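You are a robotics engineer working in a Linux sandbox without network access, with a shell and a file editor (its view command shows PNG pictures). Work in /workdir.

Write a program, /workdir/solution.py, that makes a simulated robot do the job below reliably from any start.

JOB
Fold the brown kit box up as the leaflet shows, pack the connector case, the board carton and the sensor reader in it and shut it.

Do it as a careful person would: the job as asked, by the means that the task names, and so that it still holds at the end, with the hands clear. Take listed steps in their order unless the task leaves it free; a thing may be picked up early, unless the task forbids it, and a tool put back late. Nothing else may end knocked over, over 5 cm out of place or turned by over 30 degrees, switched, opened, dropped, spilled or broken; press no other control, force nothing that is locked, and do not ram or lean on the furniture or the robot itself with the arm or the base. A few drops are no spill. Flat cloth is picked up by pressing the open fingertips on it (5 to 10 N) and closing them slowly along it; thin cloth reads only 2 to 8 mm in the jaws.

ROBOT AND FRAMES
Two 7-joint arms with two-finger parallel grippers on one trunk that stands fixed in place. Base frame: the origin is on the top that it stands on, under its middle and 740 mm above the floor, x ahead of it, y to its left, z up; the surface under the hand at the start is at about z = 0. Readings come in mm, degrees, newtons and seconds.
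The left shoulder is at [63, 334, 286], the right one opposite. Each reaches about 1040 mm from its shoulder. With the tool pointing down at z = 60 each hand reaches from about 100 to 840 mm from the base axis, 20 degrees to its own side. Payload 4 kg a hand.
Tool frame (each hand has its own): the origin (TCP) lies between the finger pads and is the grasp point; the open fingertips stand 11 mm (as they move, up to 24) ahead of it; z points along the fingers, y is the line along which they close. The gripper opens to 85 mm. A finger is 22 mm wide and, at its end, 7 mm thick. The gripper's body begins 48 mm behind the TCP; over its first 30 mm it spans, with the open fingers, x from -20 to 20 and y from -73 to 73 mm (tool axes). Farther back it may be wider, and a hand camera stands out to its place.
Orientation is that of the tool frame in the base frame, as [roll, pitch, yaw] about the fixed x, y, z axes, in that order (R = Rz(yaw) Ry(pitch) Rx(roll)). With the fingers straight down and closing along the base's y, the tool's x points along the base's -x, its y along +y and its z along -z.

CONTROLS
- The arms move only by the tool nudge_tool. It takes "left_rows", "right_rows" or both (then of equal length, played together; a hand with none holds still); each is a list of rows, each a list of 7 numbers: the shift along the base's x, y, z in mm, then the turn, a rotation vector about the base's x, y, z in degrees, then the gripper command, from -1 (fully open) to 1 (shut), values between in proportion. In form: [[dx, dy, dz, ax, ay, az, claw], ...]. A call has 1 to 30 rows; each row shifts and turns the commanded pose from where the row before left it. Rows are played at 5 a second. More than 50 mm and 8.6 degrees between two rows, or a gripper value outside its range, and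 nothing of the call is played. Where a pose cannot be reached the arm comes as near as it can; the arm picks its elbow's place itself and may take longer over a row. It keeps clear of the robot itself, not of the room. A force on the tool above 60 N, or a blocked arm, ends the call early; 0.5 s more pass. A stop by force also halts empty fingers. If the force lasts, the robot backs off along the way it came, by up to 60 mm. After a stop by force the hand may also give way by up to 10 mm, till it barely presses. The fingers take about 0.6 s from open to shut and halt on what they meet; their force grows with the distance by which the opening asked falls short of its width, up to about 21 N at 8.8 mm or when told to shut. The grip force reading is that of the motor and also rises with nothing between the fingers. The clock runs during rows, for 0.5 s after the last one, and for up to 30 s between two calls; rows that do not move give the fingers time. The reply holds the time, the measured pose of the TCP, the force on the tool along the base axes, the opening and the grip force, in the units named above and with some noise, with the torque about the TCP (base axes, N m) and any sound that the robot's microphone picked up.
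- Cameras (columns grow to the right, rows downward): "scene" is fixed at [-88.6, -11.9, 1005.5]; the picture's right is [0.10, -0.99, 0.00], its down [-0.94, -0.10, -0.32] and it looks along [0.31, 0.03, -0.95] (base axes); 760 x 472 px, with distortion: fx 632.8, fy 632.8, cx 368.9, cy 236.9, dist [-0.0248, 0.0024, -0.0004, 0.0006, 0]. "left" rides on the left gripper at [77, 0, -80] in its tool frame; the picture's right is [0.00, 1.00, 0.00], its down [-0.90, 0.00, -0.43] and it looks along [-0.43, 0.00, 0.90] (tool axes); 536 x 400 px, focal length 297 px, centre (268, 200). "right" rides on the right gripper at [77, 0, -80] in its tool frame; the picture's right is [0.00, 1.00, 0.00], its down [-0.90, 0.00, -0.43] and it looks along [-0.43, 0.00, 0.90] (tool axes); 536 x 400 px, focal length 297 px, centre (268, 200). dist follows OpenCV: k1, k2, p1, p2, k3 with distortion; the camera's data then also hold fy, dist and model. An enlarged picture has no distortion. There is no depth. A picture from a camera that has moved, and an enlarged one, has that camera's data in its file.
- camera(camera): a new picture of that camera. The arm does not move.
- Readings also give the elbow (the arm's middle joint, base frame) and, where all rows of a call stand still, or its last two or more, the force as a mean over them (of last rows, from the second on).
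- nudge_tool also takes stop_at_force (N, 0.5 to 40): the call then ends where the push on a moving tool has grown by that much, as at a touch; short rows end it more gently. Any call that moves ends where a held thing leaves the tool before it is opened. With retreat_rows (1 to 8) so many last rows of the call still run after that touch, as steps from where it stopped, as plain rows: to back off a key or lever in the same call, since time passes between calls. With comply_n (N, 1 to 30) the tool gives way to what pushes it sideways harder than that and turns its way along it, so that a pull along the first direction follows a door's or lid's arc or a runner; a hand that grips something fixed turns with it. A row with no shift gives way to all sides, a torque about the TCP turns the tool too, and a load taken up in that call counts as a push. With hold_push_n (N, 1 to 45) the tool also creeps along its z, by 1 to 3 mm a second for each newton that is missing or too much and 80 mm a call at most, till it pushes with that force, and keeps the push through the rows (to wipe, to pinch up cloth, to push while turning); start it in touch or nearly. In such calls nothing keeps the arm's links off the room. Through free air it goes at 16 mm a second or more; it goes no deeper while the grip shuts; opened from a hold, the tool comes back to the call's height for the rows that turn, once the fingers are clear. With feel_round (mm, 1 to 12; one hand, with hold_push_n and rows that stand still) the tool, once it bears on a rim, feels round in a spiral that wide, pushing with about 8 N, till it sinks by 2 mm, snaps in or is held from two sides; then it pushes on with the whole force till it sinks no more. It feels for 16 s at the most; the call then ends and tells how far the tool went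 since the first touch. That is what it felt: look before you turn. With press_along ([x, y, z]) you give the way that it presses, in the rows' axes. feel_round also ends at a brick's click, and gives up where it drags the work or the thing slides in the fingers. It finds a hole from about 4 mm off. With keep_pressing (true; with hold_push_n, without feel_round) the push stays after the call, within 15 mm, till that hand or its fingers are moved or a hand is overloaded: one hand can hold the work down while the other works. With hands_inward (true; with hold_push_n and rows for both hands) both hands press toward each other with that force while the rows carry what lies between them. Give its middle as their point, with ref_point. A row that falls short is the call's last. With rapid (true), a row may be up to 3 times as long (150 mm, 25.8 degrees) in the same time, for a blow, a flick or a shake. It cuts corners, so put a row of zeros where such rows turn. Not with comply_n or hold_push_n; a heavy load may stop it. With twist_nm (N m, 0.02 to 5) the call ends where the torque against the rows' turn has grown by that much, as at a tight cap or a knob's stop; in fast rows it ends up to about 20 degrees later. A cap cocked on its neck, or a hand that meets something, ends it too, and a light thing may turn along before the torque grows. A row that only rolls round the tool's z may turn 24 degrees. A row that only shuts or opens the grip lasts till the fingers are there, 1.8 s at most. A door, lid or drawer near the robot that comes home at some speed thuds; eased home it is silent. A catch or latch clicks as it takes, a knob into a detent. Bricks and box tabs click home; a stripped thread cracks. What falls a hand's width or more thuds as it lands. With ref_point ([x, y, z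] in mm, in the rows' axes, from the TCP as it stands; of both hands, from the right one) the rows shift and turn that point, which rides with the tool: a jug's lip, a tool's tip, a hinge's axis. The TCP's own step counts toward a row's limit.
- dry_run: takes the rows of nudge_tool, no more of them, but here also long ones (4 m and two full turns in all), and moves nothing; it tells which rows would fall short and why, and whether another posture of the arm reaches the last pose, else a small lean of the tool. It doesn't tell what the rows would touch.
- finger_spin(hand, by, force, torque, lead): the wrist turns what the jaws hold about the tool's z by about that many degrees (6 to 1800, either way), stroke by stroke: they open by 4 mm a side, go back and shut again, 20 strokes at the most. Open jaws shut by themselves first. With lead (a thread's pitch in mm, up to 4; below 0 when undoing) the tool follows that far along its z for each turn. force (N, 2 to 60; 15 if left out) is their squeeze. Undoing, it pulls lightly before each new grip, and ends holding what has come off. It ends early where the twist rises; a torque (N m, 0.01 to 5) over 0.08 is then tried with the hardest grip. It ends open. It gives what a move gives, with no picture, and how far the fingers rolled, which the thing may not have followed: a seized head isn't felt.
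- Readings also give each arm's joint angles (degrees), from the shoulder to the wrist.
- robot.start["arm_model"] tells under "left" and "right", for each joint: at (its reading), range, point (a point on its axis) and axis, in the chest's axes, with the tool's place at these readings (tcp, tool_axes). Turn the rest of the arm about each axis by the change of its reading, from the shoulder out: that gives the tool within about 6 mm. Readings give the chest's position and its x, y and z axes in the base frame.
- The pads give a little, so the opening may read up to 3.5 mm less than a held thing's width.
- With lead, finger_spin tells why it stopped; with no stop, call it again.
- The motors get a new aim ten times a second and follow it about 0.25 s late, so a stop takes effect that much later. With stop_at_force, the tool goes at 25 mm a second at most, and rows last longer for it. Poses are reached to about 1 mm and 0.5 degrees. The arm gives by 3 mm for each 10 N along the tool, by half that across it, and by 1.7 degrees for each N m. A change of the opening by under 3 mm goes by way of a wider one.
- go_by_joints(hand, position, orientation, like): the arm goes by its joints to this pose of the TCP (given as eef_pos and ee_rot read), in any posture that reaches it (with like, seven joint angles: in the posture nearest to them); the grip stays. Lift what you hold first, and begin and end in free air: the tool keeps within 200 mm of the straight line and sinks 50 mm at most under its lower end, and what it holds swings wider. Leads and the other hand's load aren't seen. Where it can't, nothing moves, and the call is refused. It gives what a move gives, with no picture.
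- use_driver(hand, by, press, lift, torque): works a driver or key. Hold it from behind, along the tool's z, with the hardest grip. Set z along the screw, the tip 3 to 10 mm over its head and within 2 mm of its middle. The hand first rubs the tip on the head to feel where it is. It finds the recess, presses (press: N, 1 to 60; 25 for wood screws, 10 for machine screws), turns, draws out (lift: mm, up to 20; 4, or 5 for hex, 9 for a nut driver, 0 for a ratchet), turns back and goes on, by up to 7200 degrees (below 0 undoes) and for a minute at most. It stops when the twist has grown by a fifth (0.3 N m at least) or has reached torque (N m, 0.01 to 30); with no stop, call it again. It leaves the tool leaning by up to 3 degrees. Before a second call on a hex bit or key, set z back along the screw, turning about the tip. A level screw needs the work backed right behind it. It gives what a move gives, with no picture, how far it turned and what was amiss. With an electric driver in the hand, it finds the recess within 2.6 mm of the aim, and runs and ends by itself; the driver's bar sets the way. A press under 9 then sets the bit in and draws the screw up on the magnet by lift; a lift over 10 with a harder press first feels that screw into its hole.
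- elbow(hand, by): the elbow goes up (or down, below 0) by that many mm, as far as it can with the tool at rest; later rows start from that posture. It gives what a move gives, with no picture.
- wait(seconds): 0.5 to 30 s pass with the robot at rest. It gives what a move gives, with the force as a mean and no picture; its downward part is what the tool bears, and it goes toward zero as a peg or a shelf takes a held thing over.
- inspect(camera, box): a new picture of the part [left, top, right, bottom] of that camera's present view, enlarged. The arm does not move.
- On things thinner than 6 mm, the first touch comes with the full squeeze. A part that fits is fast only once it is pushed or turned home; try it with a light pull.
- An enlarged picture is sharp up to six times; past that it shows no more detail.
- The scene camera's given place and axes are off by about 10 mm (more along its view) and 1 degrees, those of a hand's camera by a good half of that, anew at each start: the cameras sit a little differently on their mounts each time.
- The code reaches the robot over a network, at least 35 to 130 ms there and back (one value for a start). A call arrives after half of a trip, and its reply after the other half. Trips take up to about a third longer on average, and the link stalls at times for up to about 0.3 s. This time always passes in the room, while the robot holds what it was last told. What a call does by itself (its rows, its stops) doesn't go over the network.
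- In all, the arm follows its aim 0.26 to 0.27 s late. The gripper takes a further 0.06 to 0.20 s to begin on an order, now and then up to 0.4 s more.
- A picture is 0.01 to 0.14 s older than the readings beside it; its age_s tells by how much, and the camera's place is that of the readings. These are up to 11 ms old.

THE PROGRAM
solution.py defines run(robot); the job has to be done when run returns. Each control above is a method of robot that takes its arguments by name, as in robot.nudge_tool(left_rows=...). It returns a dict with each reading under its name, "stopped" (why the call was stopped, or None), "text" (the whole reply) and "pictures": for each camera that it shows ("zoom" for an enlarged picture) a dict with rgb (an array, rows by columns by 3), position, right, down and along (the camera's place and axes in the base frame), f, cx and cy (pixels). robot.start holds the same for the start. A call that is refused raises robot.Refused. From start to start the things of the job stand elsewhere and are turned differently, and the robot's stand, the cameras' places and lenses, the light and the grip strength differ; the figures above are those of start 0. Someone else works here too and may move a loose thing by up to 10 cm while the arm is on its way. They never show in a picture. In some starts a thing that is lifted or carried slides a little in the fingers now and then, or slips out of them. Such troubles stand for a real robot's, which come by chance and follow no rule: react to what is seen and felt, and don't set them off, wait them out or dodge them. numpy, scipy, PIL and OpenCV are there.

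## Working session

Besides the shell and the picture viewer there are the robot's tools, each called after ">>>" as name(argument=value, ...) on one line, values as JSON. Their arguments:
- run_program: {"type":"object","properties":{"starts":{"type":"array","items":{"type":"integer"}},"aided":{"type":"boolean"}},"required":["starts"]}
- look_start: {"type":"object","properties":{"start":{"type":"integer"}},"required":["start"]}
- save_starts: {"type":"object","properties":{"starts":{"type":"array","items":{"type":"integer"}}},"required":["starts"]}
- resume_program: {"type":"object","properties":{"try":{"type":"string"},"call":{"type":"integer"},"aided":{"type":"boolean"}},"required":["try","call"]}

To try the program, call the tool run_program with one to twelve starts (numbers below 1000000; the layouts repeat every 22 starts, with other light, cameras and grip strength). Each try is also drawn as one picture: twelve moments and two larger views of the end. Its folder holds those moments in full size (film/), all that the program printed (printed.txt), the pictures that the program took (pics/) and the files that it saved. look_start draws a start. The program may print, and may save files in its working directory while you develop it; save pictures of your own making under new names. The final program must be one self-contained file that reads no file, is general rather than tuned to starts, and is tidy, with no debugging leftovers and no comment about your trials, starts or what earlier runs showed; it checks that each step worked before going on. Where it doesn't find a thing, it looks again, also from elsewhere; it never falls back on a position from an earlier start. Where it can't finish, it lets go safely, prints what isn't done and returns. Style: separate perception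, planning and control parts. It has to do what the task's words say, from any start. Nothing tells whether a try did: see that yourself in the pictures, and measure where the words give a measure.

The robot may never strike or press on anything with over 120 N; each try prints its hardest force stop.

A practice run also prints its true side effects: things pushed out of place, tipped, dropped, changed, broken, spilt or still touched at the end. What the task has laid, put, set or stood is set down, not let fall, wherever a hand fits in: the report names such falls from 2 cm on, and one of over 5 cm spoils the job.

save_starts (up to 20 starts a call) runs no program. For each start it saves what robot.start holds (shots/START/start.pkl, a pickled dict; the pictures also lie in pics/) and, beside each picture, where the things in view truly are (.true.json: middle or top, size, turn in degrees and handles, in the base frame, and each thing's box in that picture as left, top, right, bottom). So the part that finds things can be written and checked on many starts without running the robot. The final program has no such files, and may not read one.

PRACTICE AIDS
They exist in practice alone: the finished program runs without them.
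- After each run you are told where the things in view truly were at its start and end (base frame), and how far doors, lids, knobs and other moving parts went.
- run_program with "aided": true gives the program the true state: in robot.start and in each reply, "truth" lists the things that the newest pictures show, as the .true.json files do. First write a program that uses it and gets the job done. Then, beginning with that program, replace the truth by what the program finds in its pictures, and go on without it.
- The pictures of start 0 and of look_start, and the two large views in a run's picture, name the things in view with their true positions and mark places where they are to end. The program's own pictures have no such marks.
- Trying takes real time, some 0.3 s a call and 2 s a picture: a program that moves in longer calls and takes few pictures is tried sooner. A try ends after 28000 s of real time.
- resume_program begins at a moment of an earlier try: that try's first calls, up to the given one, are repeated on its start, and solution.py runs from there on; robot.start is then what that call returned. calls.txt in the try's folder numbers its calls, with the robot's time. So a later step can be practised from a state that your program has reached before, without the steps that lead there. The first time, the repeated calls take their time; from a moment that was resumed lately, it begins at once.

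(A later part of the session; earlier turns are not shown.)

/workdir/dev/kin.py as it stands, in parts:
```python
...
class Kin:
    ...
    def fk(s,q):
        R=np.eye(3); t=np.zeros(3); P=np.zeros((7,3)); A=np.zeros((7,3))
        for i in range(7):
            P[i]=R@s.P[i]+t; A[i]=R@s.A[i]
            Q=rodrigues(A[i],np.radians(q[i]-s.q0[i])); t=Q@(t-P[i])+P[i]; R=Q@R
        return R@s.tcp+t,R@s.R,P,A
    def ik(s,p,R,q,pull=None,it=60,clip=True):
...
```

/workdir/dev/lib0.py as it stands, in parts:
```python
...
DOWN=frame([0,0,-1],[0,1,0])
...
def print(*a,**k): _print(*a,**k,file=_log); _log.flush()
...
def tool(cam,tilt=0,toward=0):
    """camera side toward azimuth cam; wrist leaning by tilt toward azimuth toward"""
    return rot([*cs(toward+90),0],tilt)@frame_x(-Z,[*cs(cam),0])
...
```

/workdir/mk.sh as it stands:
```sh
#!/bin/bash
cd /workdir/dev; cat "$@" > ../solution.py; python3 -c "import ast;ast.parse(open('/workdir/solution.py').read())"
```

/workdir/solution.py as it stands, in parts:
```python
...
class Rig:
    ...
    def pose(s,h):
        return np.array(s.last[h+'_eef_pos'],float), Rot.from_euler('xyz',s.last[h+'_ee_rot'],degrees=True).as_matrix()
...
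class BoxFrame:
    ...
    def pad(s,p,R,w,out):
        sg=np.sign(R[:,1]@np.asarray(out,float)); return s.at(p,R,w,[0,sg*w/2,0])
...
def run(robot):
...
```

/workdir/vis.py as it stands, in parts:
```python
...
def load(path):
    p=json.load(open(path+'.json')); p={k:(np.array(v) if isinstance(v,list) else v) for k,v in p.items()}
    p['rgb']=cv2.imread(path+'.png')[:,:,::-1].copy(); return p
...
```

View /workdir/v/a.png

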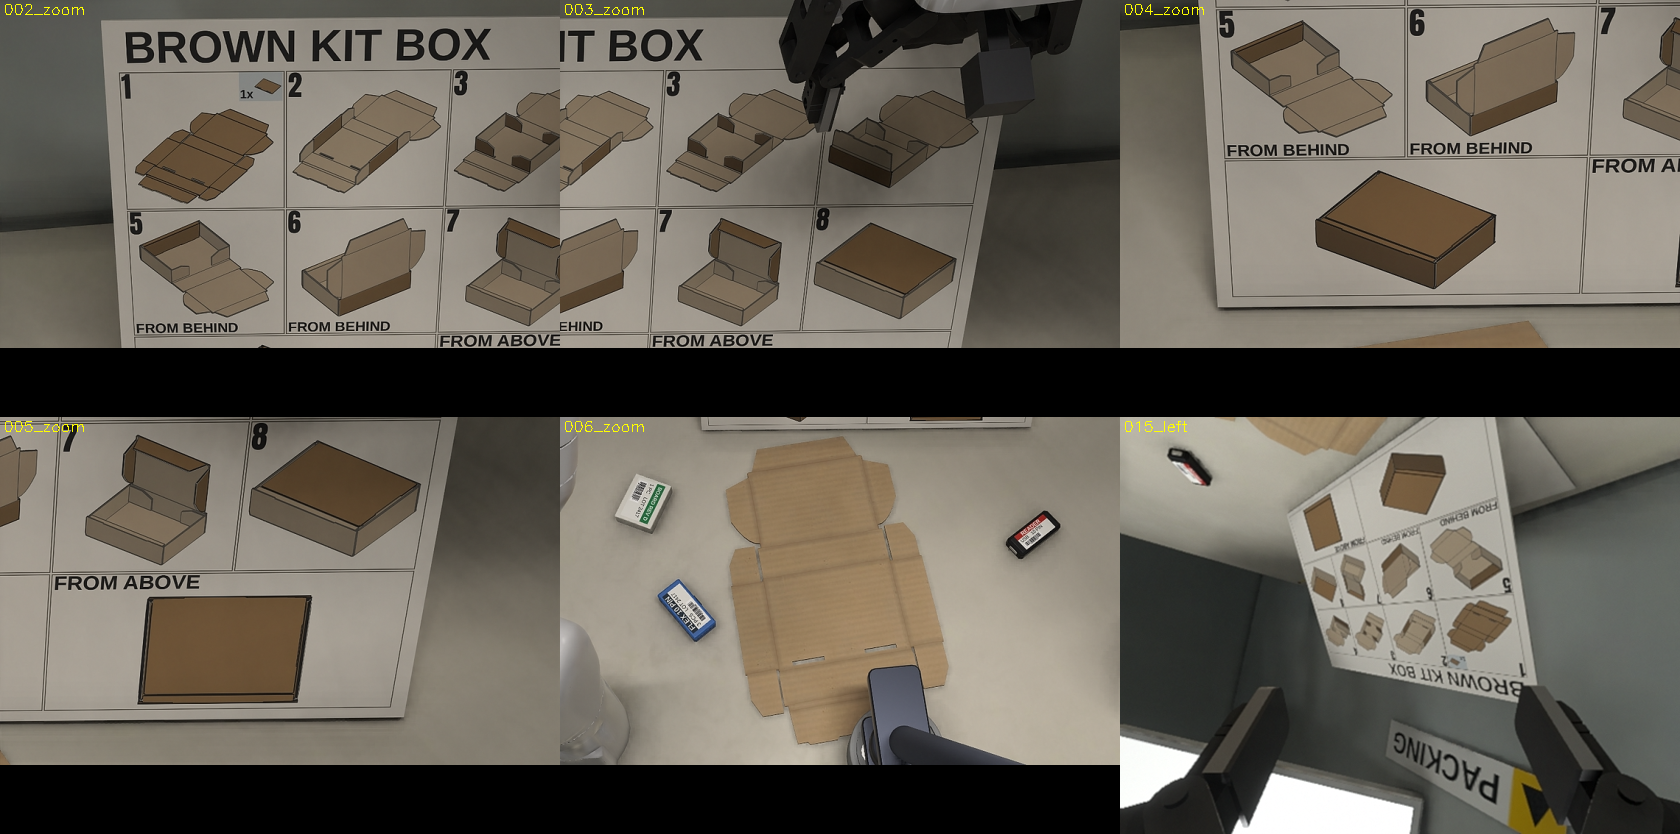

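```bash
cd /workdir && python3 -c "
import pickle,numpy as np,json
s=pickle.load(open('shots/0/start.pkl','rb'))
print([k for k in s])
for h in ('left','right'):
    m=s['arm_model'][h]
    for k,v in m.items(): print(h,k,v)
print(s['text'][-600:])
for i in range(22):
    s=pickle.load(open(f'shots/{i}/start.pkl','rb'))
    T={}
    for c in('scene','left','right'):
        d=json.load(open(f'shots/{i}/pics/000_{c}.true.json'))
        for t in (d if isinstance(d,list) else d.get('things',d)): T[t['name']]=t
    f=lambda n: '(%d,%d,%d)'%(*T[n]['centre'][:2],T[n]['yaw']) if n in T else '?'
    print(i,'box',f('brown kit box'),'con',f('connector case'),'brd',f('board carton'),'rdr',f('sensor reader'),'leaf',f('box leaflet'),'L',np.round(s['left_joint angles']).astype(int).tolist(),'R',np.round(s['right_joint angles']).astype(int).tolist())
"; head -12 runs/017_start7/log.txt | cut -c1-220
```

```text
['stopped', 'text', 'time', 'left_eef_pos', 'left_ee_rot', 'left_ft_force', 'left_wrist_torque', 'left_width', 'left_finger_force', 'left_joint angles', 'left_elbow', 'right_eef_pos', 'right_ee_rot', 'right_ft_force', 'right_wrist_torque', 'right_width', 'right_finger_force', 'right_joint angles', 'right_elbow', 'chest position', 'chest axes', 'pictures', 'arm_model']
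left at [38.23, 29.78, 75.98, 90.57, -29.08, 82.57, -140.17]
left range [[-175.0, 175.0], [-126.0, 126.0], [-175.0, 175.0], [2.0, 145.0], [-175.0, 175.0], [-117.0, 117.0], [-175.0, 175.0]]
left point [[60.0, 330.0, -128.3], [63.3, 334.2, 0.0], [149.3, 274.6, 182.6], [234.7, 205.4, 362.2], [396.7, 333.2, 332.2], [477.5, 400.3, 318.6], [477.7, 400.2, 151.1]]
left axis [[0.0, 0.0, -1.0], [0.6189, 0.7855, 0.0], [0.3901, -0.3074, 0.868], [-0.5116, 0.7114, 0.4819], [0.7617, 0.635, -0.1289], [-0.6404, 0.7681, -0.0002], [0.0003, 0.0001, -1.0]]
left slides [False, False, False, False, False, False, False]
left tcp [477.7, 400.2, 9.1]
left tool_axes [[-1.0, 0.0002, -0.0003], [0.0002, 1.0, 0.0001], [0.0003, 0.0001, -1.0]]
right at [37.87, 17.07, -6.8, 84.41, 2.03, 78.63, 135.23]
right range [[-175.0, 175.0], [-126.0, 126.0], [-175.0, 175.0], [2.0, 145.0], [-175.0, 175.0], [-117.0, 117.0], [-175.0, 175.0]]
right point [[60.0, -330.0, -128.3], [63.3, -334.2, 0.0], [116.0, -301.4, 201.1], [160.2, -258.9, 402.5], [300.9, -110.4, 361.7], [374.5, -37.1, 340.8], [374.4, -37.0, 173.4]]
right axis [[0.0, 0.0, 1.0], [-0.6139, 0.7894, 0.0], [-0.2317, -0.1802, -0.956], [-0.699, 0.7143, 0.0348], [-0.696, -0.6906, 0.1969], [-0.7043, 0.7099, 0.0], [-0.0002, -0.0002, 1.0]]
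right slides [False, False, False, False, False, False, False]
right tcp [374.4, -37.0, 31.3]
right tool_axes [[-1.0, -0.0001, -0.0002], [-0.0001, 1.0, 0.0002], [0.0002, 0.0002, -1.0]]
0.0]
left_ft_force: [-0.8, 0.1, -0.2]
left_wrist_torque: [-0.03, 0.04, 0.0]
left_width: 85.0
left_finger_force: 0.1
left_joint angles: [38.2, 29.8, 76.0, 90.6, -29.1, 82.6, -140.2]
left_elbow: [238.7, 203.7, 649.8]
right_eef_pos: [374.3, -37.0, 317.0]
right_ee_rot: [-180.0, 0.0, -180.0]
right_ft_force: [0.5, 1.1, 0.8]
right_wrist_torque: [-0.01, -0.03, 0.01]
right_width: 85.4
right_finger_force: 0.1
right_joint angles: [37.9, 17.1, -6.8, 84.4, 2.0, 78.6, 135.2]
right_elbow: [161.7, -260.1, 687.8]
chest position: [-0.1, 0.1, 285.8]
chest axes: [[1.0, 0.0, 0.0], [0.0, 1.0, 0.0], [0.0, 0.0, 1.0]]
0 box (152,-25,-60) con (272,316,-127) brd (183,201,22) rdr (236,-201,-159) leaf (518,-38,-89) L [38, 30, 76, 91, -29, 83, -140] R [38, 17, -7, 84, 2, 79, 135]
1 box (78,160,-125) con (178,377,160) brd (300,427,-144) rdr (112,-118,-5) leaf (488,164,-92) L [-27, 24, 15, 84, -6, 73, -137] R [49, 26, 0, 84, 0, 70, 131]
2 box (158,11,-115) con (323,147,-168) brd (228,163,104) rdr (160,-264,66) leaf (498,87,-96) L [-15, 32, -49, 88, 25, 71, 142] R [3, 21, -37, 81, 13, 82, 140]
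3 box (154,-48,-60) con (257,265,-138) brd (351,198,164) rdr (328,-178,67) leaf (504,0,-90) L [-26, 26, -58, 83, 22, 83, 148] R [8, 7, -30, 93, 4, 80, 142]
4 box (69,165,-115) con (184,381,-169) brd (291,377,-137) rdr (80,-81,139) leaf (483,42,-93) L [-28, 23, 17, 83, -7, 76, -134] R [51, 28, 0, 82, 0, 70, 130]
5 box (169,-64,-92) con (64,165,88) brd (285,93,-120) rdr (311,-263,-24) leaf (499,90,-84) L [18, 28, -24, 87, 12, 68, 137] R [18, 1, -10, 107, 0, 72, 151]
6 box (146,22,-80) con (3,176,-16) brd (238,309,127) rdr (267,-304,-68) leaf (483,-78,-97) L [13, 18, 36, 97, -11, 68, -154] R [24, 25, -16, 79, 7, 77, 140]
7 box (167,18,-2) con (320,218,-154) brd (239,339,129) rdr (242,-243,148) leaf (514,119,-92) L [18, 28, 38, 84, -17, 74, -159] R [46, 21, 0, 83, 0, 76, 134]
8 box (168,41,-86) con (187,213,-55) brd (329,258,63) rdr (242,-207,-148) leaf (504,-36,-95) L [24, 33, 68, 86, -30, 82, -135] R [18, 22, -20, 79, 8, 80, 142]
9 box (147,15,-106) con (65,210,-24) brd (283,220,156) rdr (23,-122,32) leaf (498,42,-94) L [19, 33, 56, 85, -28, 77, -140] R [46, 24, 0, 88, 0, 68, 133]
10 box (148,14,-83) con (132,195,86) brd (269,181,-150) rdr (180,-172,-5) leaf (500,-17,-96) L [39, 32, 64, 92, -30, 75, -150] R [28, 27, -12, 79, 5, 74, 140]
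11 box (159,128,-115) con (187,338,137) brd (334,268,-94) rdr (163,-170,-83) leaf (500,54,-87) L [-4, 33, 36, 80, -19, 73, -139] R [49, 25, 0, 80, 0, 76, 131]
12 box (131,4,-83) con (276,326,-15) brd (158,235,-81) rdr (177,-177,169) leaf (493,21,-96) L [-8, 31, 31, 81, -16, 73, -140] R [44, 21, -2, 88, 1, 71, 134]
13 box (138,-8,-108) con (306,97,104) brd (308,235,-98) rdr (199,-285,-37) leaf (491,-30,-90) L [-9, 17, -39, 98, 11, 69, 147] R [2, 8, -35, 98, 5, 75, 142]
14 box (124,28,-92) con (286,216,-98) brd (139,225,130) rdr (204,-179,123) leaf (485,51,-88) L [-59, 32, -90, 94, 32, 86, 146] R [29, 29, -12, 79, 6, 73, 139]
15 box (168,-56,-78) con (160,123,104) brd (306,220,128) rdr (304,-218,88) leaf (492,-4,-84) L [-1, 18, -36, 84, 10, 82, 144] R [-2, 5, -35, 105, 3, 71, 146]
16 box (94,139,-90) con (192,318,-4) brd (242,431,134) rdr (191,-109,135) leaf (490,121,-84) L [-11, 23, 28, 92, -11, 68, -139] R [52, 24, 4, 72, -2, 83, 132]
17 box (176,-1,-98) con (243,218,-1) brd (123,188,168) rdr (52,-188,93) leaf (512,126,-89) L [-54, 37, -94, 93, 37, 90, 139] R [24, 29, -19, 83, 10, 70, 136]
18 box (146,130,-116) con (254,303,160) brd (348,370,163) rdr (286,-95,136) leaf (483,94,-80) L [31, 19, 68, 90, -17, 83, -142] R [45, 22, -3, 85, 1, 72, 133]
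19 box (140,-18,-93) con (161,313,82) brd (168,188,-129) rdr (245,-329,17) leaf (482,-37,-98) L [-28, 43, -67, 82, 40, 80, 141] R [5, 23, -35, 88, 14, 73, 139]
20 box (147,22,-103) con (313,151,88) brd (247,246,127) rdr (178,-184,16) leaf (487,43,-91) L [-47, 30, -78, 93, 30, 81, 146] R [21, 28, -22, 81, 10, 73, 136]
21 box (151,26,-108) con (208,262,-3) brd (322,240,1) rdr (128,-153,111) leaf (481,-58,-90) L [20, 24, 55, 91, -20, 76, -142] R [28, 28, -13, 80, 6, 73, 139]
drag #3 t=5 r err [0.2 1.1 3. ] 0.1 F [0.3 0.1 6.6] w 70.3 q 67 38 -3 121 5 22 106
dragged #4 t=8 r err [-1.4  1.8  2.8] 0.2 F [-2.8  2.   7.8] w 71.2 q 54 36 -4 124 6 19 119
  #5 ['stopped in row 2 (right hand): the held thing left the tool']
 | [169.0, 16.0, 2.0] -2.0 0
  #9 ['left hand out of reach, approached as far as the arm can: row 5 (row 5: joint 4 at its end (1 is at the shoulder); short by 38.0 mm and 7.0 degrees)']
hold #10 t=18 l err [33.3  9.5 70.7] 7.4 F [0.8 0.3 0. ] w 0.1 q 105 19 33 145 -34 6 -175
edge #12 t=23 r err [ 1.1 -0.7 -0.3] 0.3 F [ 2.6 -0.3  3.3] w 50.5 q 62 38 9 117 -19 29 50
60 #13 t=26 r err [-0.3 -0.3 -0.6] 0.2 F [-0.1  0.6 -0.4] w 49.6 q 65 34 10 117 -18 33 46
 | [158.0, 17.0, 2.0] -3.0 0
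over #14 t=31 r err [ 3.1 -0.1  1. ] 2.5 F [7.4 0.  2.4] w 34.7 q 72 33 11 122 -18 27 39
 #14 t=31 l err [31.8 10.1 68.2] 6.7 F [-7.8  0.3 -1.9] w 0.1 q 108 20 35 146 -34 5 -176
 | [158.0, 17.0, 2.0] -3.0 0
```

```bash
cd /workdir && cat runs/017_start7/calls.txt | cut -c1-160 | head -20; sed -n 12,40p runs/017_start7/log.txt | cut -c1-200; ls runs/017_start7; cat > dev/t2.py <<'E'
exec(open('/workdir/dev/lib0.py').read()); exec(open('/workdir/dev/kin.py').read())
s=pickle.load(open('/workdir/shots/7/start.pkl','rb'))
K=Kin(s['arm_model']['right']); q=np.array(s['right_joint angles'])
def line(q,p,R):
    p0,R0,_,_=K.fk(q); rv=Rot.from_matrix(R@R0.T).as_rotvec()
    for t in np.linspace(0,1,30)[1:]:
        q,e=K.ik(p0+t*(np.array(p)-p0),Rot.from_rotvec(rv*t).as_matrix()@R0,q)
    print(np.round(q),round(e,2)); return q
q=line(q,[300,0,200],DOWN); q=line(q,[192,17,106],tool(180)); q=line(q,[192,17,16],tool(180)); q=line(q,[253,-35,16],tool(182))
q=line(q,[260,-150,150],tool(135)); q=line(q,[330,-100,150],tool(90)); q=line(q,[266,2,90],tool(88,5,0)); q=line(q,[250,2,22],tool(88,5,0))
E
python3 dev/t2.py
```

```text
1 1.5 s nudge_tool
2 3.5 s nudge_tool
3 5.3 s nudge_tool
4 8.2 s nudge_tool
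5 9.1 s nudge_tool
6 11.6 s nudge_tool
7 13.5 s nudge_tool
8 13.6 s camera
9 16.1 s nudge_tool
10 18.3 s nudge_tool
11 20.6 s nudge_tool
12 23.4 s nudge_tool
13 26.4 s nudge_tool
14 30.6 s nudge_tool
15 33.2 s nudge_tool
16 33.3 s camera
17 33.6 s camera
18 35.6 s nudge_tool
19 37.6 s nudge_tool
20 39.6 s nudge_tool
 | [158.0, 17.0, 2.0] -3.0 0
 | [158.0, 17.0, 2.0] -3.0 0
  #19 ["left hand out of reach, approached as far as the arm can: row 7 (row 7: the arm would meet the robot's body; short by 14.0 mm and 8.0 degrees)"]
hold #21 t=42 l err [-52.2 -24.   65.1] 49.8 F [-0.4  0.3  0.2] w 0.1 q 110 46 80 142 -81 67 -151
  #22 ["right hand out of reach, approached as far as the arm can: row 9 (row 9: the arm would meet the robot's body; short by 22.0 mm and 0.0 degrees)"]
edge #23 t=47 r err [ 23.5 -30.5  75.4] 7.0 F [ 17.3 -31.8  16.9] w 49.3 q 95 19 13 134 -6 22 5
  #24 ['right hand out of reach, approached as far as the arm can: row 10 (row 10: the arm would meet the other arm; short by 4.0 mm and 0.0 degrees)']
60 #24 t=50 r err [ 12.3 -27.5  58.5] 5.0 F [  4.5 -28.    0.8] w 49.3 q 82 18 -4 130 7 30 -8
 | [158.0, 17.0, 2.0] -3.0 0
  #25 ['right hand out of reach, approached as far as the arm can: row 5 (row 5: the arm would meet the other arm; short by 5.0 mm and 0.0 degrees)']
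over #25 t=52 r err [-18.7 -23.7  67.2] 4.0 F [-10.7 -27.9  11.5] w 37.9 q 75 18 -7 130 3 28 1
 #25 t=52 l err [-46.1 -16.5  63.6] 49.1 F [ 10.3  27.8 -11.3] w 0.1 q 105 45 79 146 -86 68 -142
 | [158.0, 17.0, 2.0] -3.0 0
  #26 ['right hand out of reach, approached as far as the arm can: row 1 (row 1: the arm would meet the other arm; short by 6.0 mm and 0.0 degrees)']
 | [158.0, 17.0, 2.0] -3.0 0
real 70.88847136497498
calls.txt
film
film.png
log.txt
pics
printed.txt
solution.py
[ 53.  20.  -1. 103.   1.  57. 126.] 0.0
[ 67.  26.  -3. 117.   2.  37. 109.] 0.0
[ 68.  38.  -2. 121.   3.  21. 108.] 0.01
[ 54.  37.  -4. 124.   7.  19. 119.] 0.01
[ 49.   9.   8. 131.  -2.  40.  96.] 0.0
[ 54.  19.  17. 117.  -8.  45.  58.] 0.01
[ 64.  31.  12. 112. -15.  42.  47.] 0.0
[ 63.  39.   9. 116. -19.  30.  49.] 0.01
```

```bash
cd /workdir && mkdir -p old && mv dev/* old/
cat > dev/a_geom.py <<'E'
import itertools
from collections import namedtuple

import cv2
import numpy as np
from scipy.spatial.transform import Rotation

# --------------------------------------------------------------------------
# Geometry
# --------------------------------------------------------------------------

HANDS = ("left", "right")
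UP = np.array([0.0, 0.0, 1.0])
PAD_HALF_WIDTH = 11.0
PAD_THICKNESS = 6.5
FULL_OPENING = 85.0

Pose = namedtuple("Pose", "p R w")  # TCP, tool axes, opening


class Fault(Exception):
    """A step did not go as planned."""


def unit(v):
    v = np.asarray(v, float)
    return v / np.linalg.norm(v)


def heading(degrees):
    a = np.radians(degrees)
    return np.array([np.cos(a), np.sin(a), 0.0])


def azimuth(v):
    return float(np.degrees(np.arctan2(v[1], v[0])))


def wrap(degrees, period=360.0):
    return (degrees + period / 2) % period - period / 2


def turn(rotation_vector):
    """Matrix of a rotation vector given in degrees."""
    return cv2.Rodrigues(np.radians(np.asarray(rotation_vector, float)))[0]


def turn_vector(R):
    return Rotation.from_matrix(R).as_rotvec(degrees=True)


def other(hand):
    return "left" if hand == "right" else "right"


def tool_axes(cam, lean=(0.0, 0.0)):
    """Fingers down, camera side toward azimuth cam, wrist leaning by the vector lean (degrees)."""
    x = heading(cam)
    return turn([-lean[1], lean[0], 0.0]) @ np.column_stack([x, np.cross(-UP, x), -UP])


def cam_and_lean(R):
    """The inverse of tool_axes."""
    back = -R[:, 2]
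    flat = np.hypot(back[0], back[1])
    lean = back[:2] * (np.degrees(np.arctan2(flat, back[2])) / max(flat, 1e-9))
    return azimuth(turn([lean[1], -lean[0], 0.0]) @ R[:, 0]), lean


def finger_length(opening):
    """How far the fingertips stand ahead of the TCP."""
    return float(np.interp(opening, [0, 10, 20, 30, 42, 55, 65, 75, 85],
                           [24, 24, 23.7, 23, 21.7, 19.6, 17.3, 14.5, 11]))


def tip_pose(point, R, w=0.0, offset=(0.0, 0.0)):
    """Pose with the fingertips' middle (plus offset in tool x, y) over point and their lowest corner at its height."""
    p = np.asarray(point, float) - R @ [offset[0], offset[1], finger_length(w)]
    drop = (PAD_HALF_WIDTH * abs(R[2, 0]) + (w / 2 + PAD_THICKNESS) * abs(R[2, 1])
            - finger_length(w) * R[2, 2])
    return Pose(np.array([p[0], p[1], point[2] + drop]), R, w)


def raised(pose, by):
    return pose._replace(p=pose.p + by * UP)


class Frame:
    """Axes of the box: v runs toward the lid and u across; mirror = -1 makes them left-handed."""

    def __init__(self, centre, v_azimuth, mirror=1):
        self.centre = np.array([centre[0], centre[1], 0.0])
        self.v_azimuth, self.mirror = float(v_azimuth), mirror
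        self.axes = np.column_stack([mirror * heading(v_azimuth - 90), heading(v_azimuth), UP])

    def world(self, points):
        return self.centre + np.asarray(points, float) @ self.axes.T

    def local(self, points):
        return (np.asarray(points, float) - self.centre) @ self.axes

    def place(self, pose):
        """A pose given in these axes, in the base frame."""
        return Pose(self.world(pose.p), self.axes @ pose.R * [1, self.mirror, 1], pose.w)

    def tip(self, point, cam, lean=(0.0, 0.0), w=0.0, pad=None):
        """Fingertip pose; with pad (a direction) the point is on the inner face of the pad on that side."""
        R = tool_axes(cam, lean)
        side = 0.0 if pad is None else np.sign(R[:2, 1] @ np.asarray(pad[:2], float))
        return self.place(tip_pose(point, R, w, (0.0, side * w / 2)))

E
cat > dev/b_arm.py <<'E'

# --------------------------------------------------------------------------
# Planning: arm model and clearances
# --------------------------------------------------------------------------

def hand_spheres(w):
    """The gripper as spheres (x, y, z, radius) in the tool frame."""
    tip = finger_length(w)
    spheres = [(0, 0, -58, 22), (0, 0, -95, 42), (-22, 0, -105, 36), (77, 0, -92, 24), (52, 0, -108, 24)]
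    for s in (-1, 1):
        spheres += [(0, s * (w / 2 + 3), tip - 11, 12), (0, s * (w / 2 + 5), tip - 28, 12),
                    (0, s * (w / 2 + 16), -22, 17), (0, s * (33 + 0.25 * w), -43, 20),
                    (0, s * (42 + 0.1 * w), -62, 21), (0, s * 25, -72, 23)]
    return np.array(spheres, float)


def chain(a, b, radius, count):
    return np.column_stack([np.linspace(a, b, count), np.full(count, float(radius))])


def gap(a, b):
    """Smallest distance between two sets of spheres."""
    distance = np.linalg.norm(a[:, None, :3] - b[None, :, :3], axis=2)
    return float((distance - a[:, 3:] - b[:, 3]).min())


class Arm:
    """Kinematics of one arm; like the controller, it follows the tool with the least joint motion."""

    def __init__(self, model, chest):
        self.q0 = np.array(model["at"], float)
        self.points = np.array(model["point"], float) + chest
        self.axes = np.array([unit(a) for a in model["axis"]])
        self.tcp = np.array(model["tcp"], float) + chest
        self.tool = np.array(model["tool_axes"], float).T
        self.limits = np.array(model["range"], float)
        self.shoulder = self.points[1]
        self.column = chain(self.points[0] * [1, 1, 0], self.shoulder, 52, 7)

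    def forward(self, q):
        R, t = np.eye(3), np.zeros(3)
        points, axes = np.empty((7, 3)), np.empty((7, 3))
        for i in range(7):
            points[i], axes[i] = R @ self.points[i] + t, R @ self.axes[i]
            step = turn(axes[i] * (q[i] - self.q0[i]))
            t, R = step @ (t - points[i]) + points[i], step @ R
        return R @ self.tcp + t, R @ self.tool, points, axes

    def follow(self, q, pose, rounds=8):
        """Joint angles at a pose near that of q, or None."""
        for _ in range(rounds):
            p, R, points, axes = self.forward(q)
            error = np.r_[pose.p - p, 300 * cv2.Rodrigues(pose.R @ R.T)[0][:, 0]]
            if np.abs(error).max() < 0.5:
                return q
            J = np.vstack([np.cross(axes, p - points).T, 300 * axes.T])
            step = J.T @ np.linalg.solve(J @ J.T + 25 * np.eye(6), error)
            q = q + np.degrees(step * min(1.0, 0.4 / np.abs(step).max()))
        return None

    def slack(self, q):
        """Degrees left to the nearest joint limit."""
        return float(np.minimum(q - self.limits[:, 0], self.limits[:, 1] - q).min())

    def spheres(self, q, w):
        p, R, points, _ = self.forward(q)
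        hand = hand_spheres(w)
        hand[:, :3] = p + hand[:, :3] @ R.T
        return np.vstack([hand, chain(p - 135 * R[:, 2], points[5], 47, 6),
                          chain(points[5], points[3], 52, 7), chain(points[3], points[1], 55, 8)[:-2]])

    def twist(self, pose):
        """The camera's azimuth, counted on from the arm's own so that it stays within the last joint's range."""
        arm = azimuth(pose.p - 310 * pose.R[:, 2] - self.shoulder)
        return arm + wrap(cam_and_lean(pose.R)[0] - arm)


class Room:
    """What the arms have to keep clear of."""

    def __init__(self):
        self.post = np.vstack([chain([0, 0, 10], [0, 0, 70], 47, 3), chain([-10, 0, 92], [42, 0, 92], 30, 4),
                               chain([0, 0, 120], [-70, 0, 800], 26, 22)])
        self.leaflet = None  # a point on its foot line and the level direction away from the robot

    def clearance(self, spheres):
        least = gap(spheres, self.post)
        if self.leaflet is not None:
            foot, away = self.leaflet
            offset = spheres[:, :3] - foot
            normal = away * np.cos(LEAFLET_LEAN) - UP * np.sin(LEAFLET_LEAN)
            front = -offset @ normal
            beside = np.abs(offset @ np.cross(UP, away)) - LEAFLET_HALF_WIDTH
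            least = min(least, float((np.maximum(front, beside) - spheres[:, 3]).min()))
        return least


LEAFLET_LEAN = np.radians(35.0)
LEAFLET_HALF_WIDTH = 215.0

E
cat > dev/c_rig.py <<'E'

# --------------------------------------------------------------------------
# Control
# --------------------------------------------------------------------------

def between(a, b, t):
    return Pose(a.p + t * (b.p - a.p), turn(t * turn_vector(b.R @ a.R.T)) @ a.R, a.w + t * (b.w - a.w))


def subdivide(starts, ways, step, max_turn=8.0):
    """One pose a row for each hand; the hands reach their n-th waypoints together."""
    rows = {hand: [] for hand in ways}
    last = dict(starts)
    for i in range(max(len(way) for way in ways.values())):
        goal = {hand: way[min(i, len(way) - 1)] for hand, way in ways.items()}
        size = max(max(np.linalg.norm(goal[h].p - last[h].p) / step,
                       np.linalg.norm(turn_vector(goal[h].R @ last[h].R.T)) / max_turn) for h in ways)
        count = max(1, int(np.ceil(size - 1e-6)))
        for hand in ways:
            rows[hand] += [between(last[hand], goal[hand], (k + 1) / count) for k in range(count)]
        last.update(goal)
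    return rows


Forecast = namedtuple("Forecast", "slack clearance q")


class Rig:
    """Moves the hands along waypoints and keeps track of what they were last told."""

    def __init__(self, robot):
        self.robot, self.reply = robot, robot.start
        chest = np.array(robot.start["chest position"], float)
        self.arms = {hand: Arm(self.arm_model(hand), chest) for hand in HANDS}
        self.room = Room()
        self.aim = {hand: self.measured(hand) for hand in HANDS}

    def arm_model(self, hand):
        return self.robot.start["arm_model"][hand]

    def measured(self, hand):
        R = Rotation.from_euler("xyz", self.reply[hand + "_ee_rot"], degrees=True).as_matrix()
        width = float(np.clip(self.reply[hand + "_width"], 0, FULL_OPENING))
        return Pose(np.array(self.reply[hand + "_eef_pos"], float), R, width)

    def force(self, hand):
        return np.array(self.reply[hand + "_ft_force"], float)

    def joints(self):
        return {hand: np.array(self.reply[hand + "_joint angles"], float) for hand in HANDS}

    def call(self, name, **arguments):
        reply = getattr(self.robot, name)(**arguments)
        if "left_eef_pos" in reply:
            self.reply = reply
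        return reply

    def forecast(self, rows, q=None, widths=None):
        """Least joint slack and clearance along rows of poses, and the joint angles at their end."""
        q = dict(q or self.joints())
        widths = widths or {hand: self.aim[hand].w for hand in HANDS}
        bodies = {hand: self.arms[hand].spheres(q[hand], widths[hand]) for hand in HANDS}
        slack = clearance = np.inf
        for i in range(len(next(iter(rows.values())))):
            for hand, poses in rows.items():
                arm = self.arms[hand]
                q[hand] = arm.follow(q[hand], poses[i])
                if q[hand] is None:
                    return Forecast(-np.inf, -np.inf, None)
                bodies[hand] = arm.spheres(q[hand], poses[i].w)
                slack = min(slack, arm.slack(q[hand]))
                clearance = min(clearance, self.room.clearance(bodies[hand]),
                                gap(bodies[hand], self.arms[other(hand)].column),
                                gap(bodies[hand][:-13], arm.column))
            clearance = min(clearance, gap(bodies["left"], bodies["right"]))
        return Forecast(slack, clearance, q)

    def go(self, ways, step=40.0, settle=0, **options):
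        """Play waypoints (a pose or a list of them for each hand), step mm a row."""
        ways = {hand: [way] if isinstance(way, Pose) else list(way) for hand, way in ways.items()}
        rows = subdivide({hand: self.aim[hand] for hand in ways}, ways, step)
        self.play({hand: poses + poses[-1:] * settle for hand, poses in rows.items()}, **options)

    def play(self, rows, **options):
        count = len(next(iter(rows.values())))
        for first in range(0, count, 30):
            steps = {}
            for hand, poses in rows.items():
                poses = [self.aim[hand]] + poses[first:first + 30]
                steps[hand + "_rows"] = [
                    [*map(float, b.p - a.p), *map(float, turn_vector(b.R @ a.R.T)),
                     float(np.clip(1 - 2 * b.w / FULL_OPENING, -1, 1))] for a, b in zip(poses, poses[1:])]
            reply = self.call("nudge_tool", **steps, **options)
            self.aim.update({hand: poses[first:first + 30][-1] for hand, poses in rows.items()})
            if reply["stopped"] or "out of reach" in reply["text"]:
                for hand in HANDS:
                    self.aim[hand] = self.measured(hand)._replace(w=self.aim[hand].w)
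                raise Fault(reply["stopped"] or "a pose was out of reach")

    def flight(self, hand, start, goal, height):
        """Waypoints up to the height, across with the wrist turning the way that it can, and down."""
        arm = self.arms[hand]
        a, b = (pose._replace(p=np.array([*pose.p[:2], max(pose.p[2], height + 24)])) for pose in (start, goal))
        cams = arm.twist(start), arm.twist(goal)
        leans = cam_and_lean(start.R)[1], cam_and_lean(goal.R)[1]
        across = [Pose(a.p + t * (b.p - a.p),
                       tool_axes(cams[0] + t * (cams[1] - cams[0]), leans[0] + t * (leans[1] - leans[0])),
                       a.w + t * (b.w - a.w)) for t in (1 / 3, 2 / 3, 1.0)]
        return [a] + across + [goal]

    def fly(self, goals, height=75.0):
        """Take the hands through free air to the goals, in whichever order keeps them clearest."""
        orders = [[list(goals)]]
        if len(goals) == 2:
            orders += [[[hand], [other(hand)]] for hand in HANDS]
        best = None
        for order in orders:
            q, widths, legs, score = self.joints(), {h: self.aim[h].w for h in HANDS}, [], np.inf
            for hands in order:
                ways = {hand: self.flight(hand, self.aim[hand], goals[hand], height) for hand in hands}
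                legs.append(subdivide(self.aim, ways, 45.0))
                slack, clearance, q = self.forecast(legs[-1], q, widths)
                score = min(score, clearance, 5 * slack)
                widths.update({hand: goals[hand].w for hand in hands})
                if q is None:
                    break
            if best is None or score > best[0] + 1:
                best = score, legs
            if score > 15:
                break
        for rows in best[1]:
            self.play(rows)

E
cat > dev/x_dev.py <<'E'

# ---- dev only ----
import os, sys, time, pickle
np.set_printoptions(precision=1, suppress=True, linewidth=200)
_log = open('log.txt', 'w') if '/runs/' in os.getcwd() else sys.stdout
_print = print
def print(*a, **k): _print(*a, **k, file=_log); _log.flush()
T0 = time.time()
I = lambda a: ' '.join('%d' % round(x) for x in a)
class DevRig(Rig):
    def __init__(s, robot):
        super().__init__(robot); s.truth = {}; s.n = 0; s.note(robot.start); s.tag = ''; s.quiet = 12
        for h in HANDS:
            if s.aim[h].w < 3: s.aim[h] = s.aim[h]._replace(w=0.0)
    def arm_model(s, hand):
        m = s.robot.start.get('arm_model') or pickle.load(open('/workdir/shots/6/start.pkl', 'rb'))['arm_model']
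        return m[hand]
    def note(s, r):
        for t in r.get('truth', []) or []: s.truth[t['name'].replace('brown kit box ', '')] = dict(t, n=s.n)
    def call(s, name, **k):
        r = super().call(name, **k); s.n += 1; s.note(r)
        known = ('time', 'left_', 'right_', 'chest', 'stops so far', 'right joints', 'left joints', 'hardest')
        extra = [l for l in r['text'].split('\n') if l and not l.startswith(known)]
        if extra and name not in ('inspect', 'camera'): print('  #%d' % s.n, [e[:170].split('; the commanded')[0] for e in extra])
        return r
    def play(s, rows, **o):
        f = s.forecast(rows)
        if f.clearance < s.quiet or f.slack < 4:
            print('  !%s #%d clear %.0f slack %.0f' % (s.tag, s.n + 1, f.clearance, f.slack), *([] if f.q is None else ['| %s %s' % (h[0], I(f.q[h])) for h in rows]))
        if (f.clearance < -8 or f.slack < -3) and '/runs/' in os.getcwd(): raise Fault('forecast')
        super().play(rows, **o)
    def pic(s, cam, box=None):
        r = s.call('camera', camera=cam) if box is None else s.call('inspect', camera=cam, box=[int(b) for b in box])
        return next(iter(r['pictures'].values()), None)
    def frame(s, mirror):
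        b = s.truth['brown kit box']; c = np.array(b['centre'], float); a = b['yaw'] + 90
        if 'lid' in s.truth and 'back wall' in s.truth and s.truth['back wall']['n'] == s.n:
            d = np.array(s.truth['back wall']['pivot']) - c
            if d @ heading(a) < 0: a += 180
        return Frame(c, a, mirror)
    def angles(s):
        b = s.truth['brown kit box']
        return ' '.join('%s=%d%s' % (''.join(w[0] for w in n.split()), round(t['now']), '' if t['n'] == s.n else '?') for n, t in sorted(s.truth.items()) if 'now' in t and abs(t['now']) > 2) + ' | %s y%d t%d' % (I(b['centre']), b['yaw'], b['tilt'])
    def show(s, tag, *hands, f=None):
        if '/runs/' not in os.getcwd(): return
        B = np.eye(3) if f is None else f.axes
        print(tag, '#%d t=%.0f' % (s.n, s.reply['time']), *['%s e%s F%s w%.0f' % (h[0], (s.measured(h).p - s.aim[h].p) @ B, s.force(h) @ B, s.reply[h + '_width']) for h in hands], s.angles())
    def leaf(s):
        t = s.truth['box leaflet']; away = heading(t['yaw'] + 90)
        s.room.leaflet = (np.array([*t['centre'][:2], 0.]) - 96.5 * away, away)

E
cat > fake.py <<'E'
"""kinematic dry run: python3 fake.py START [func]"""
import sys,pickle,json,numpy as np
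from scipy.spatial.transform import Rotation
G={}; exec(compile(open('/workdir/solution.py').read(),'solution.py','exec'),G)
class Fake:
    class Refused(Exception): pass
    def __init__(s,n):
        st=pickle.load(open(f'/workdir/shots/{n}/start.pkl','rb')); s.T={}
        for c in('scene','left','right'):
            for t in json.load(open(f'/workdir/shots/{n}/pics/000_{c}.true.json')): s.T[t['name']]=t
        s.arms={h:G['Arm'](st['arm_model'][h],np.array(st['chest position'])) for h in G['HANDS']}
        s.q={h:np.array(st[h+'_joint angles']) for h in s.arms}; s.t=0; s.fake=True
        s.cmd={h:G['Pose'](*s.arms[h].forward(s.q[h])[:2],85.) for h in s.arms}
        s.start=dict(st,truth=list(s.T.values()))
    def reply(s):
        r={'time':s.t,'stopped':None,'text':'','pictures':{},'truth':list(s.T.values())}
        for h,c in s.cmd.items():
            r.update({h+'_eef_pos':c.p,h+'_ee_rot':Rotation.from_matrix(c.R).as_euler('xyz',degrees=True),h+'_width':c.w,h+'_ft_force':[0,0,0],h+'_joint angles':s.q[h]})
        return r
    def nudge_tool(s,left_rows=None,right_rows=None,**k):
        for h,rows in(('left',left_rows),('right',right_rows)):
            for r in rows or []:
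                assert np.linalg.norm(r[:3])<=50 and np.linalg.norm(r[3:6])<=8.6
                c=s.cmd[h]; s.cmd[h]=G['Pose'](c.p+r[:3],G['turn'](r[3:6])@c.R,(1-r[6])*42.5)
                q=s.arms[h].follow(s.q[h],s.cmd[h],40)
                if q is not None: s.q[h]=q
        s.t+=0.65+0.2*len(left_rows or right_rows); return s.reply()
    def camera(s,**k): return s.reply()
    inspect=wait=camera
    def put(s,f):
        b=s.T['brown kit box']; b['centre']=[*f.centre[:2],2]; b['yaw']=f.v_azimuth-90; s.T.pop('brown kit box lid',None)
if __name__=='__main__':
    r=Fake(int(sys.argv[1])); G[sys.argv[2] if len(sys.argv)>2 else 'run'](r); print('sim time',round(r.t))
E
cat mk.sh
```

```text
#!/bin/bash
cd /workdir/dev; cat "$@" > ../solution.py; python3 -c "import ast;ast.parse(open('/workdir/solution.py').read())"
```

```bash
cd /workdir && cat > dev/d_steps.py <<'E'

BASE_U, BASE_V, SIDE_V = 76.5, 56.6, 53.3
CARD, CREASE_Z = 3.0, 1.5


def polar(radius, degrees):
    return radius * np.cos(np.radians(degrees)), radius * np.sin(np.radians(degrees))


class Work:
    def __init__(self, rig, mirror):
        self.rig, self.mirror = rig, mirror
        self.front, self.lid = ("right", "left") if mirror > 0 else ("left", "right")

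    def locate(self):
        self.box = self.rig.frame(self.mirror)
        return self.box

    def clamp_carry(self, goal):
        rig, box = self.rig, self.locate()
        grips = {self.front: (1, 180, (0, 0)), self.lid: (-1, 0, (0, -14))}

        def poses(frame, reach, height):
            return {hand: frame.tip((s * (102 + PAD_HALF_WIDTH + reach), 157, height), cam, lean)
                    for hand, (s, cam, lean) in grips.items()}
        rig.fly(poses(box, 8, 40), 110)
        rig.go(poses(box, 8, 8))
        rig.go(poses(box, 8, 0.5), 3, 1); rig.show('down', *HANDS, f=box)
        rig.go(poses(box, -4, 0.5), 3, 1); rig.show('clamp', *HANDS, f=box)
        path = []
        foot, away = rig.room.leaflet
        for t in np.linspace(0, 1, 11)[1:]:
            frame = Frame(box.centre + t * (goal.centre - box.centre), box.v_azimuth + t * wrap(goal.v_azimuth - box.v_azimuth), self.mirror)
            over = ((frame.world([[55, 228.5, 0], [-55, 228.5, 0], [125, 170, 0], [-125, 170, 0]]) - foot) @ away).max() + 10
            path.append(poses(Frame(frame.centre - max(over, 0) * away, frame.v_azimuth, self.mirror), -4, 1.0))
        rig.go({hand: [p[hand] for p in path] for hand in HANDS}, 15, 1); rig.show('carried', *HANDS, f=goal)
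        rig.go(poses(goal, 6, 1.0), 4)
        rig.go(poses(goal, 8, 50))

    def hold_pose(self, at, cam, lean, height):
        return self.box.tip((*at, height), cam, lean)

    def lift_off(self, *hands, by=45):
        rig = self.rig
        rig.go({hand: [raised(rig.aim[hand], 9), raised(rig.aim[hand], by)] for hand in hands}, 20)

    def fold(self, folder, out, crease, length, cam, lean, along, hold, preload, angle, dwell=8, along2=None, lift_to=60):
        """Lift a flat panel by its edge and bend it over; out: azimuth from crease to edge."""
        rig, box, holder = self.rig, self.locate(), other(folder)
        n, e = heading(out), heading(out + 90)

        def finger(reach, height, along=along):
            return box.tip(n * (crease + reach + PAD_HALF_WIDTH) + e * along + UP * height, cam, lean)
        rig.fly({holder: self.hold_pose(*hold, 50), folder: finger(length + 7, 50)})
        rig.go({holder: self.hold_pose(*hold, 9), folder: finger(length + 7, 8)})
        rig.go({holder: self.hold_pose(*hold, -6), folder: finger(length + 7, 0.7)}, 4, 1); rig.show('down', holder, folder, f=box)
        rig.go({folder: finger(length - preload, 0.7)}, 4, 1); rig.show('edge', folder, f=box)
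        arc = [finger(polar(length - preload + 0.05 * a, a)[0], 0.7 + polar(length - 5.5 + 0.03 * a, a)[1])
               for a in range(5, lift_to + 1, 5)]
        rig.go({folder: arc}, length / 8); rig.show('lifted', folder, f=box)
        radius = length - 10
        along2 = along if along2 is None else along2

        def over(a):
            reach, height = polar(radius, a)
            return finger(reach + CREASE_Z * np.sin(np.radians(a)), height + CREASE_Z * (1 - np.cos(np.radians(a))), along2)
        return finger, over

    def bend(self, folder, over, angle, dwell, back_to=75):
        rig = self.rig
        rig.go({folder: [over(a) for a in np.linspace(75, angle, 6)]}, 6, dwell); rig.show('over', folder, f=self.box)
        rig.go({folder: [over(a) for a in np.linspace(angle, back_to, 4)[1:]]}, 12)
        self.lift_off(*HANDS); rig.show('rest')

    def side(self, s):
        rig = self.rig; rig.tag = 'side%d' % s
        if s > 0:
            _, over = self.fold(self.front, 0, BASE_U, 39, 180, (2, 0), -20, ((-40, 20), 180, (-6, 12)), 9.5, 130, along2=-40)
        else:
            _, over = self.fold(self.front, 180, BASE_U, 39, 0, (0, 0), 32, ((40, 10), 0, (14, 12)), 9.5, 130, along2=42)
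        self.bend(self.front, over, 132, 8)

    def ear(self, hand, s, t, cam, lean, angle=150):
        rig, box = self.rig, self.box; rig.tag = 'ear%d%d' % (s, t)
        R = tool_axes(cam)

        def finger(a, height=16.0, off=0.0):
            along, normal = np.array([-s * np.sin(np.radians(a)), t * np.cos(np.radians(a)), 0]), np.array([s * np.cos(np.radians(a)), t * np.sin(np.radians(a)), 0])
            support = PAD_HALF_WIDTH * abs(normal @ R[:, 0]) + 10 * abs(normal @ R[:, 1])
            return box.tip(np.array([s * 83, t * SIDE_V, height]) + 26 * along + (CREASE_Z + support + off) * normal, cam, lean)
        rig.fly({hand: finger(0, 55, 16)}, 58)
        rig.go({hand: finger(0, 16, 16)})
        rig.go({hand: [finger(a) for a in np.linspace(0, angle, 11)]}, 8, 5); rig.show('ear', hand, f=box)
        rig.go({hand: [finger(angle - 25), finger(100, 20), finger(80, 25), finger(80, 58)]}, 18); rig.show('rest')

    def ears(self, t):
        rig, box = self.rig, self.locate()
        hand = self.front if t < 0 else self.lid
        hold = ((0, 120), 0, (8, 0)) if t < 0 else ((0, -105), 0, (10, -4))
        rig.fly({other(hand): self.hold_pose(*hold, 50), hand: box.tip((-100, t * 80, 60), 0, (5, -5 * t))})
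        rig.go({other(hand): self.hold_pose(*hold, 9)})
        rig.go({other(hand): self.hold_pose(*hold, -3)}, 4)
        self.ear(hand, -1, t, 0, (5, -5 * t) if t < 0 else (0, 0))
        self.ear(hand, 1, t, 0, (0, 0))
        self.lift_off(other(hand))

    def front_wall(self):
        rig = self.rig; rig.tag = 'front'
        finger, over = self.fold(self.front, -90, BASE_V, 82, -90, (10, 0), -5, ((30, 25), 0, (14, 18)), 5.5, 90)
        rig.go({self.front: [over(a) for a in (70, 80, 90)]}, 8, 2); rig.show('up', self.front, f=self.box)
        return finger

E
cat > dev/e5.py <<'E'
def run(robot):
    g = DevRig(robot); g.leaf(); w = Work(g, 1)
    goal = Frame((232, -30), 90, 1)
    g.tag = 'carry'; w.clamp_carry(goal); g.show('moved')
    if hasattr(robot, 'fake'): robot.put(goal); g.pic('scene')
    w.side(1); g.pic('scene'); w.side(-1); g.pic('scene'); g.pic('left')
    w.ears(-1); g.pic('left'); w.ears(1); g.pic('scene'); g.pic('right')
    w.front_wall(); g.pic('left')
    print('real', time.time() - T0)
E
./mk.sh a_geom.py b_arm.py c_rig.py x_dev.py d_steps.py e5.py && python3 fake.py 6
```

```text
Traceback (most recent call last):
  File "/workdir/fake.py", line 33, in <module>
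    r=Fake(int(sys.argv[1])); G[sys.argv[2] if len(sys.argv)>2 else 'run'](r); print('sim time',round(r.t))
  File "/workdir/fake.py", line 10, in __init__
    for t in json.load(open(f'/workdir/shots/{n}/pics/000_{c}.true.json')): s.T[t['name']]=t
                                                                                ~^^^^^^^^
TypeError: string indices must be integers, not 'str'
```

```bash
cd /workdir && sed -i "s/for t in json.load(open(f'\/workdir\/shots\/{n}\/pics\/000_{c}.true.json')): s.T/for t in json.load(open(f'\/workdir\/shots\/{n}\/pics\/000_{c}.true.json'))['things']: s.T/" fake.py && time python3 fake.py 6
```

```text
  !carry #1 clear 44 slack -1 | r 45 31 0 120 0 29 55 | l 57 23 7 146 65 10 -34
  !carry #3 clear 44 slack -4 | r 45 35 0 121 0 24 55 | l 81 36 42 149 67 -12 -34
  !carry #4 clear 44 slack -4 | r 45 36 0 121 0 22 55 | l 82 39 44 149 64 -16 -32
  !carry #5 clear 22 slack -3 | r 46 37 0 120 0 23 54 | l 81 37 40 147 66 -12 -36
  !carry #6 clear 18 slack -4 | l 76 34 -2 136 10 24 -87 | r 47 51 -20 86 22 46 105
  !side1 #12 clear 9 slack 9 | l 54 37 -22 136 108 15 3 | r 27 42 -21 110 23 33 117
  !side1 #17 clear 11 slack 9 | l 53 28 -22 134 66 14 45 | r 23 30 -26 115 18 40 119
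  !side-1 #19 clear -33 slack 8 | r 97 22 20 137 -20 23 -61
  !side-1 #20 clear -23 slack 13 | l 35 35 -13 113 -19 36 -30
  !side-1 #21 clear 9 slack 6 | l 34 40 -14 114 -20 29 -27 | r 90 30 11 139 -26 12 -54
  !side-1 #22 clear 9 slack 6 | l 34 43 -14 114 -20 27 -27 | r 88 32 9 139 -27 10 -54
real 3.7482035160064697
sim time 126
real	0m4.773s
user	0m4.659s
sys	0m0.100s
```

```bash
cd /workdir && python3 - <<'E'
s=open('dev/c_rig.py').read()
a=s.index('    def flight(')
s=s[:a]+'''    def flight(self, hand, start, goal, height, via):
        """Waypoints up to the height, across (by way of via) with the wrist turning the way that it can, and down."""
        arm = self.arms[hand]
        a, b = (np.array([*pose.p[:2], max(pose.p[2], height + 24)]) for pose in (start, goal))
        cams = arm.twist(start), arm.twist(goal)
        leans = cam_and_lean(start.R)[1], cam_and_lean(goal.R)[1]
        if via is None:
            stations = [(a + t * (b - a), t) for t in (0, 0.25, 0.5, 0.75, 1)]
        else:
            middle = np.array([*via, max(a[2], b[2])])
            stations = [(a, 0), (middle, 0.12), (middle, 0.5), (middle, 0.88), (b, 1)]
        return [Pose(p, tool_axes(cams[0] + t * (cams[1] - cams[0]), leans[0] + t * (leans[1] - leans[0])),
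                     start.w + t * (goal.w - start.w)) for p, t in stations] + [goal]

    def fly(self, goals, height=75.0):
        """Take the hands through free air to the goals, by the first route that keeps them well clear."""
        orders = [[list(goals)]] + ([[[hand], [other(hand)]] for hand in HANDS] if len(goals) == 2 else [])
        best = None
        for vias in ([None], [None, 0], [None, 0, 1, 2]):
            for choice, order in itertools.product(itertools.product(vias, repeat=len(goals)), orders):
                if vias[-1] not in choice and vias[-2:][0] not in choice or len(vias) == 2 and 0 not in choice:
                    continue
                via = {hand: None if k is None else TURNING_PLACES[hand][k] for hand, k in zip(goals, choice)}
                q, widths, legs, score = self.joints(), {h: self.aim[h].w for h in HANDS}, [], np.inf
                for hands in order:
                    ways = {hand: self.flight(hand, self.aim[hand], goals[hand], height, via[hand]) for hand in hands}
                    legs.append(subdivide(self.aim, ways, 45.0))
                    slack, clearance, q = self.forecast(legs[-1], q, widths)
                    score = min(score, clearance, 4 * slack)
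                    widths.update({hand: goals[hand].w for hand in hands})
                    if q is None or best is not None and score < best[0]:
                        break
                if best is None or score > best[0] + 1:
                    best = score, legs
                if best[0] > 8:
                    break
            if best[0] > 8:
                break
        for rows in best[1]:
            self.play(rows)


TURNING_PLACES = {"left": [(280, 130), (340, 240), (250, 40)], "right": [(280, -130), (320, -200), (250, -40)]}

'''
open('dev/c_rig.py','w').write(s)
s=open('dev/d_steps.py').read()
s=s.replace("return {hand: frame.tip((s * (102 + PAD_HALF_WIDTH + reach), 157, height), cam, lean)","k = 1 - wrap(goal.v_azimuth - frame.v_azimuth) / wrap(goal.v_azimuth - box.v_azimuth)\n            return {hand: frame.tip((s * (102 + PAD_HALF_WIDTH + reach), 157, height), cam, (lean[0], 12 + k * (lean[1] - 12)) if s < 0 else lean)")
open('dev/d_steps.py','w').write(s)
E
./mk.sh a_geom.py b_arm.py c_rig.py x_dev.py d_steps.py e5.py && time python3 fake.py 6
```

```text
  !carry #6 clear 10 slack -7 | l 104 38 37 137 -36 30 -37 | r 47 51 -20 86 22 46 105
  !carry #7 clear 8 slack 8 | r 46 52 -20 85 22 47 106 | l 106 38 37 137 -37 30 -38
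  !side1 #12 clear 9 slack 8 | l 74 35 5 137 15 -5 95 | r 27 42 -21 110 23 33 117
  !side1 #17 clear 11 slack 9 | l 70 26 0 135 15 6 95 | r 23 30 -26 115 18 40 119
  !side-1 #21 clear 9 slack 6 | l 50 39 8 115 -43 36 -6 | r 90 30 11 139 -26 12 -55
  !side-1 #22 clear 9 slack 6 | l 49 41 7 115 -44 34 -4 | r 88 32 9 139 -27 10 -54
real 4.16373348236084
sim time 123
real	0m5.137s
user	0m5.027s
sys	0m0.128s
```

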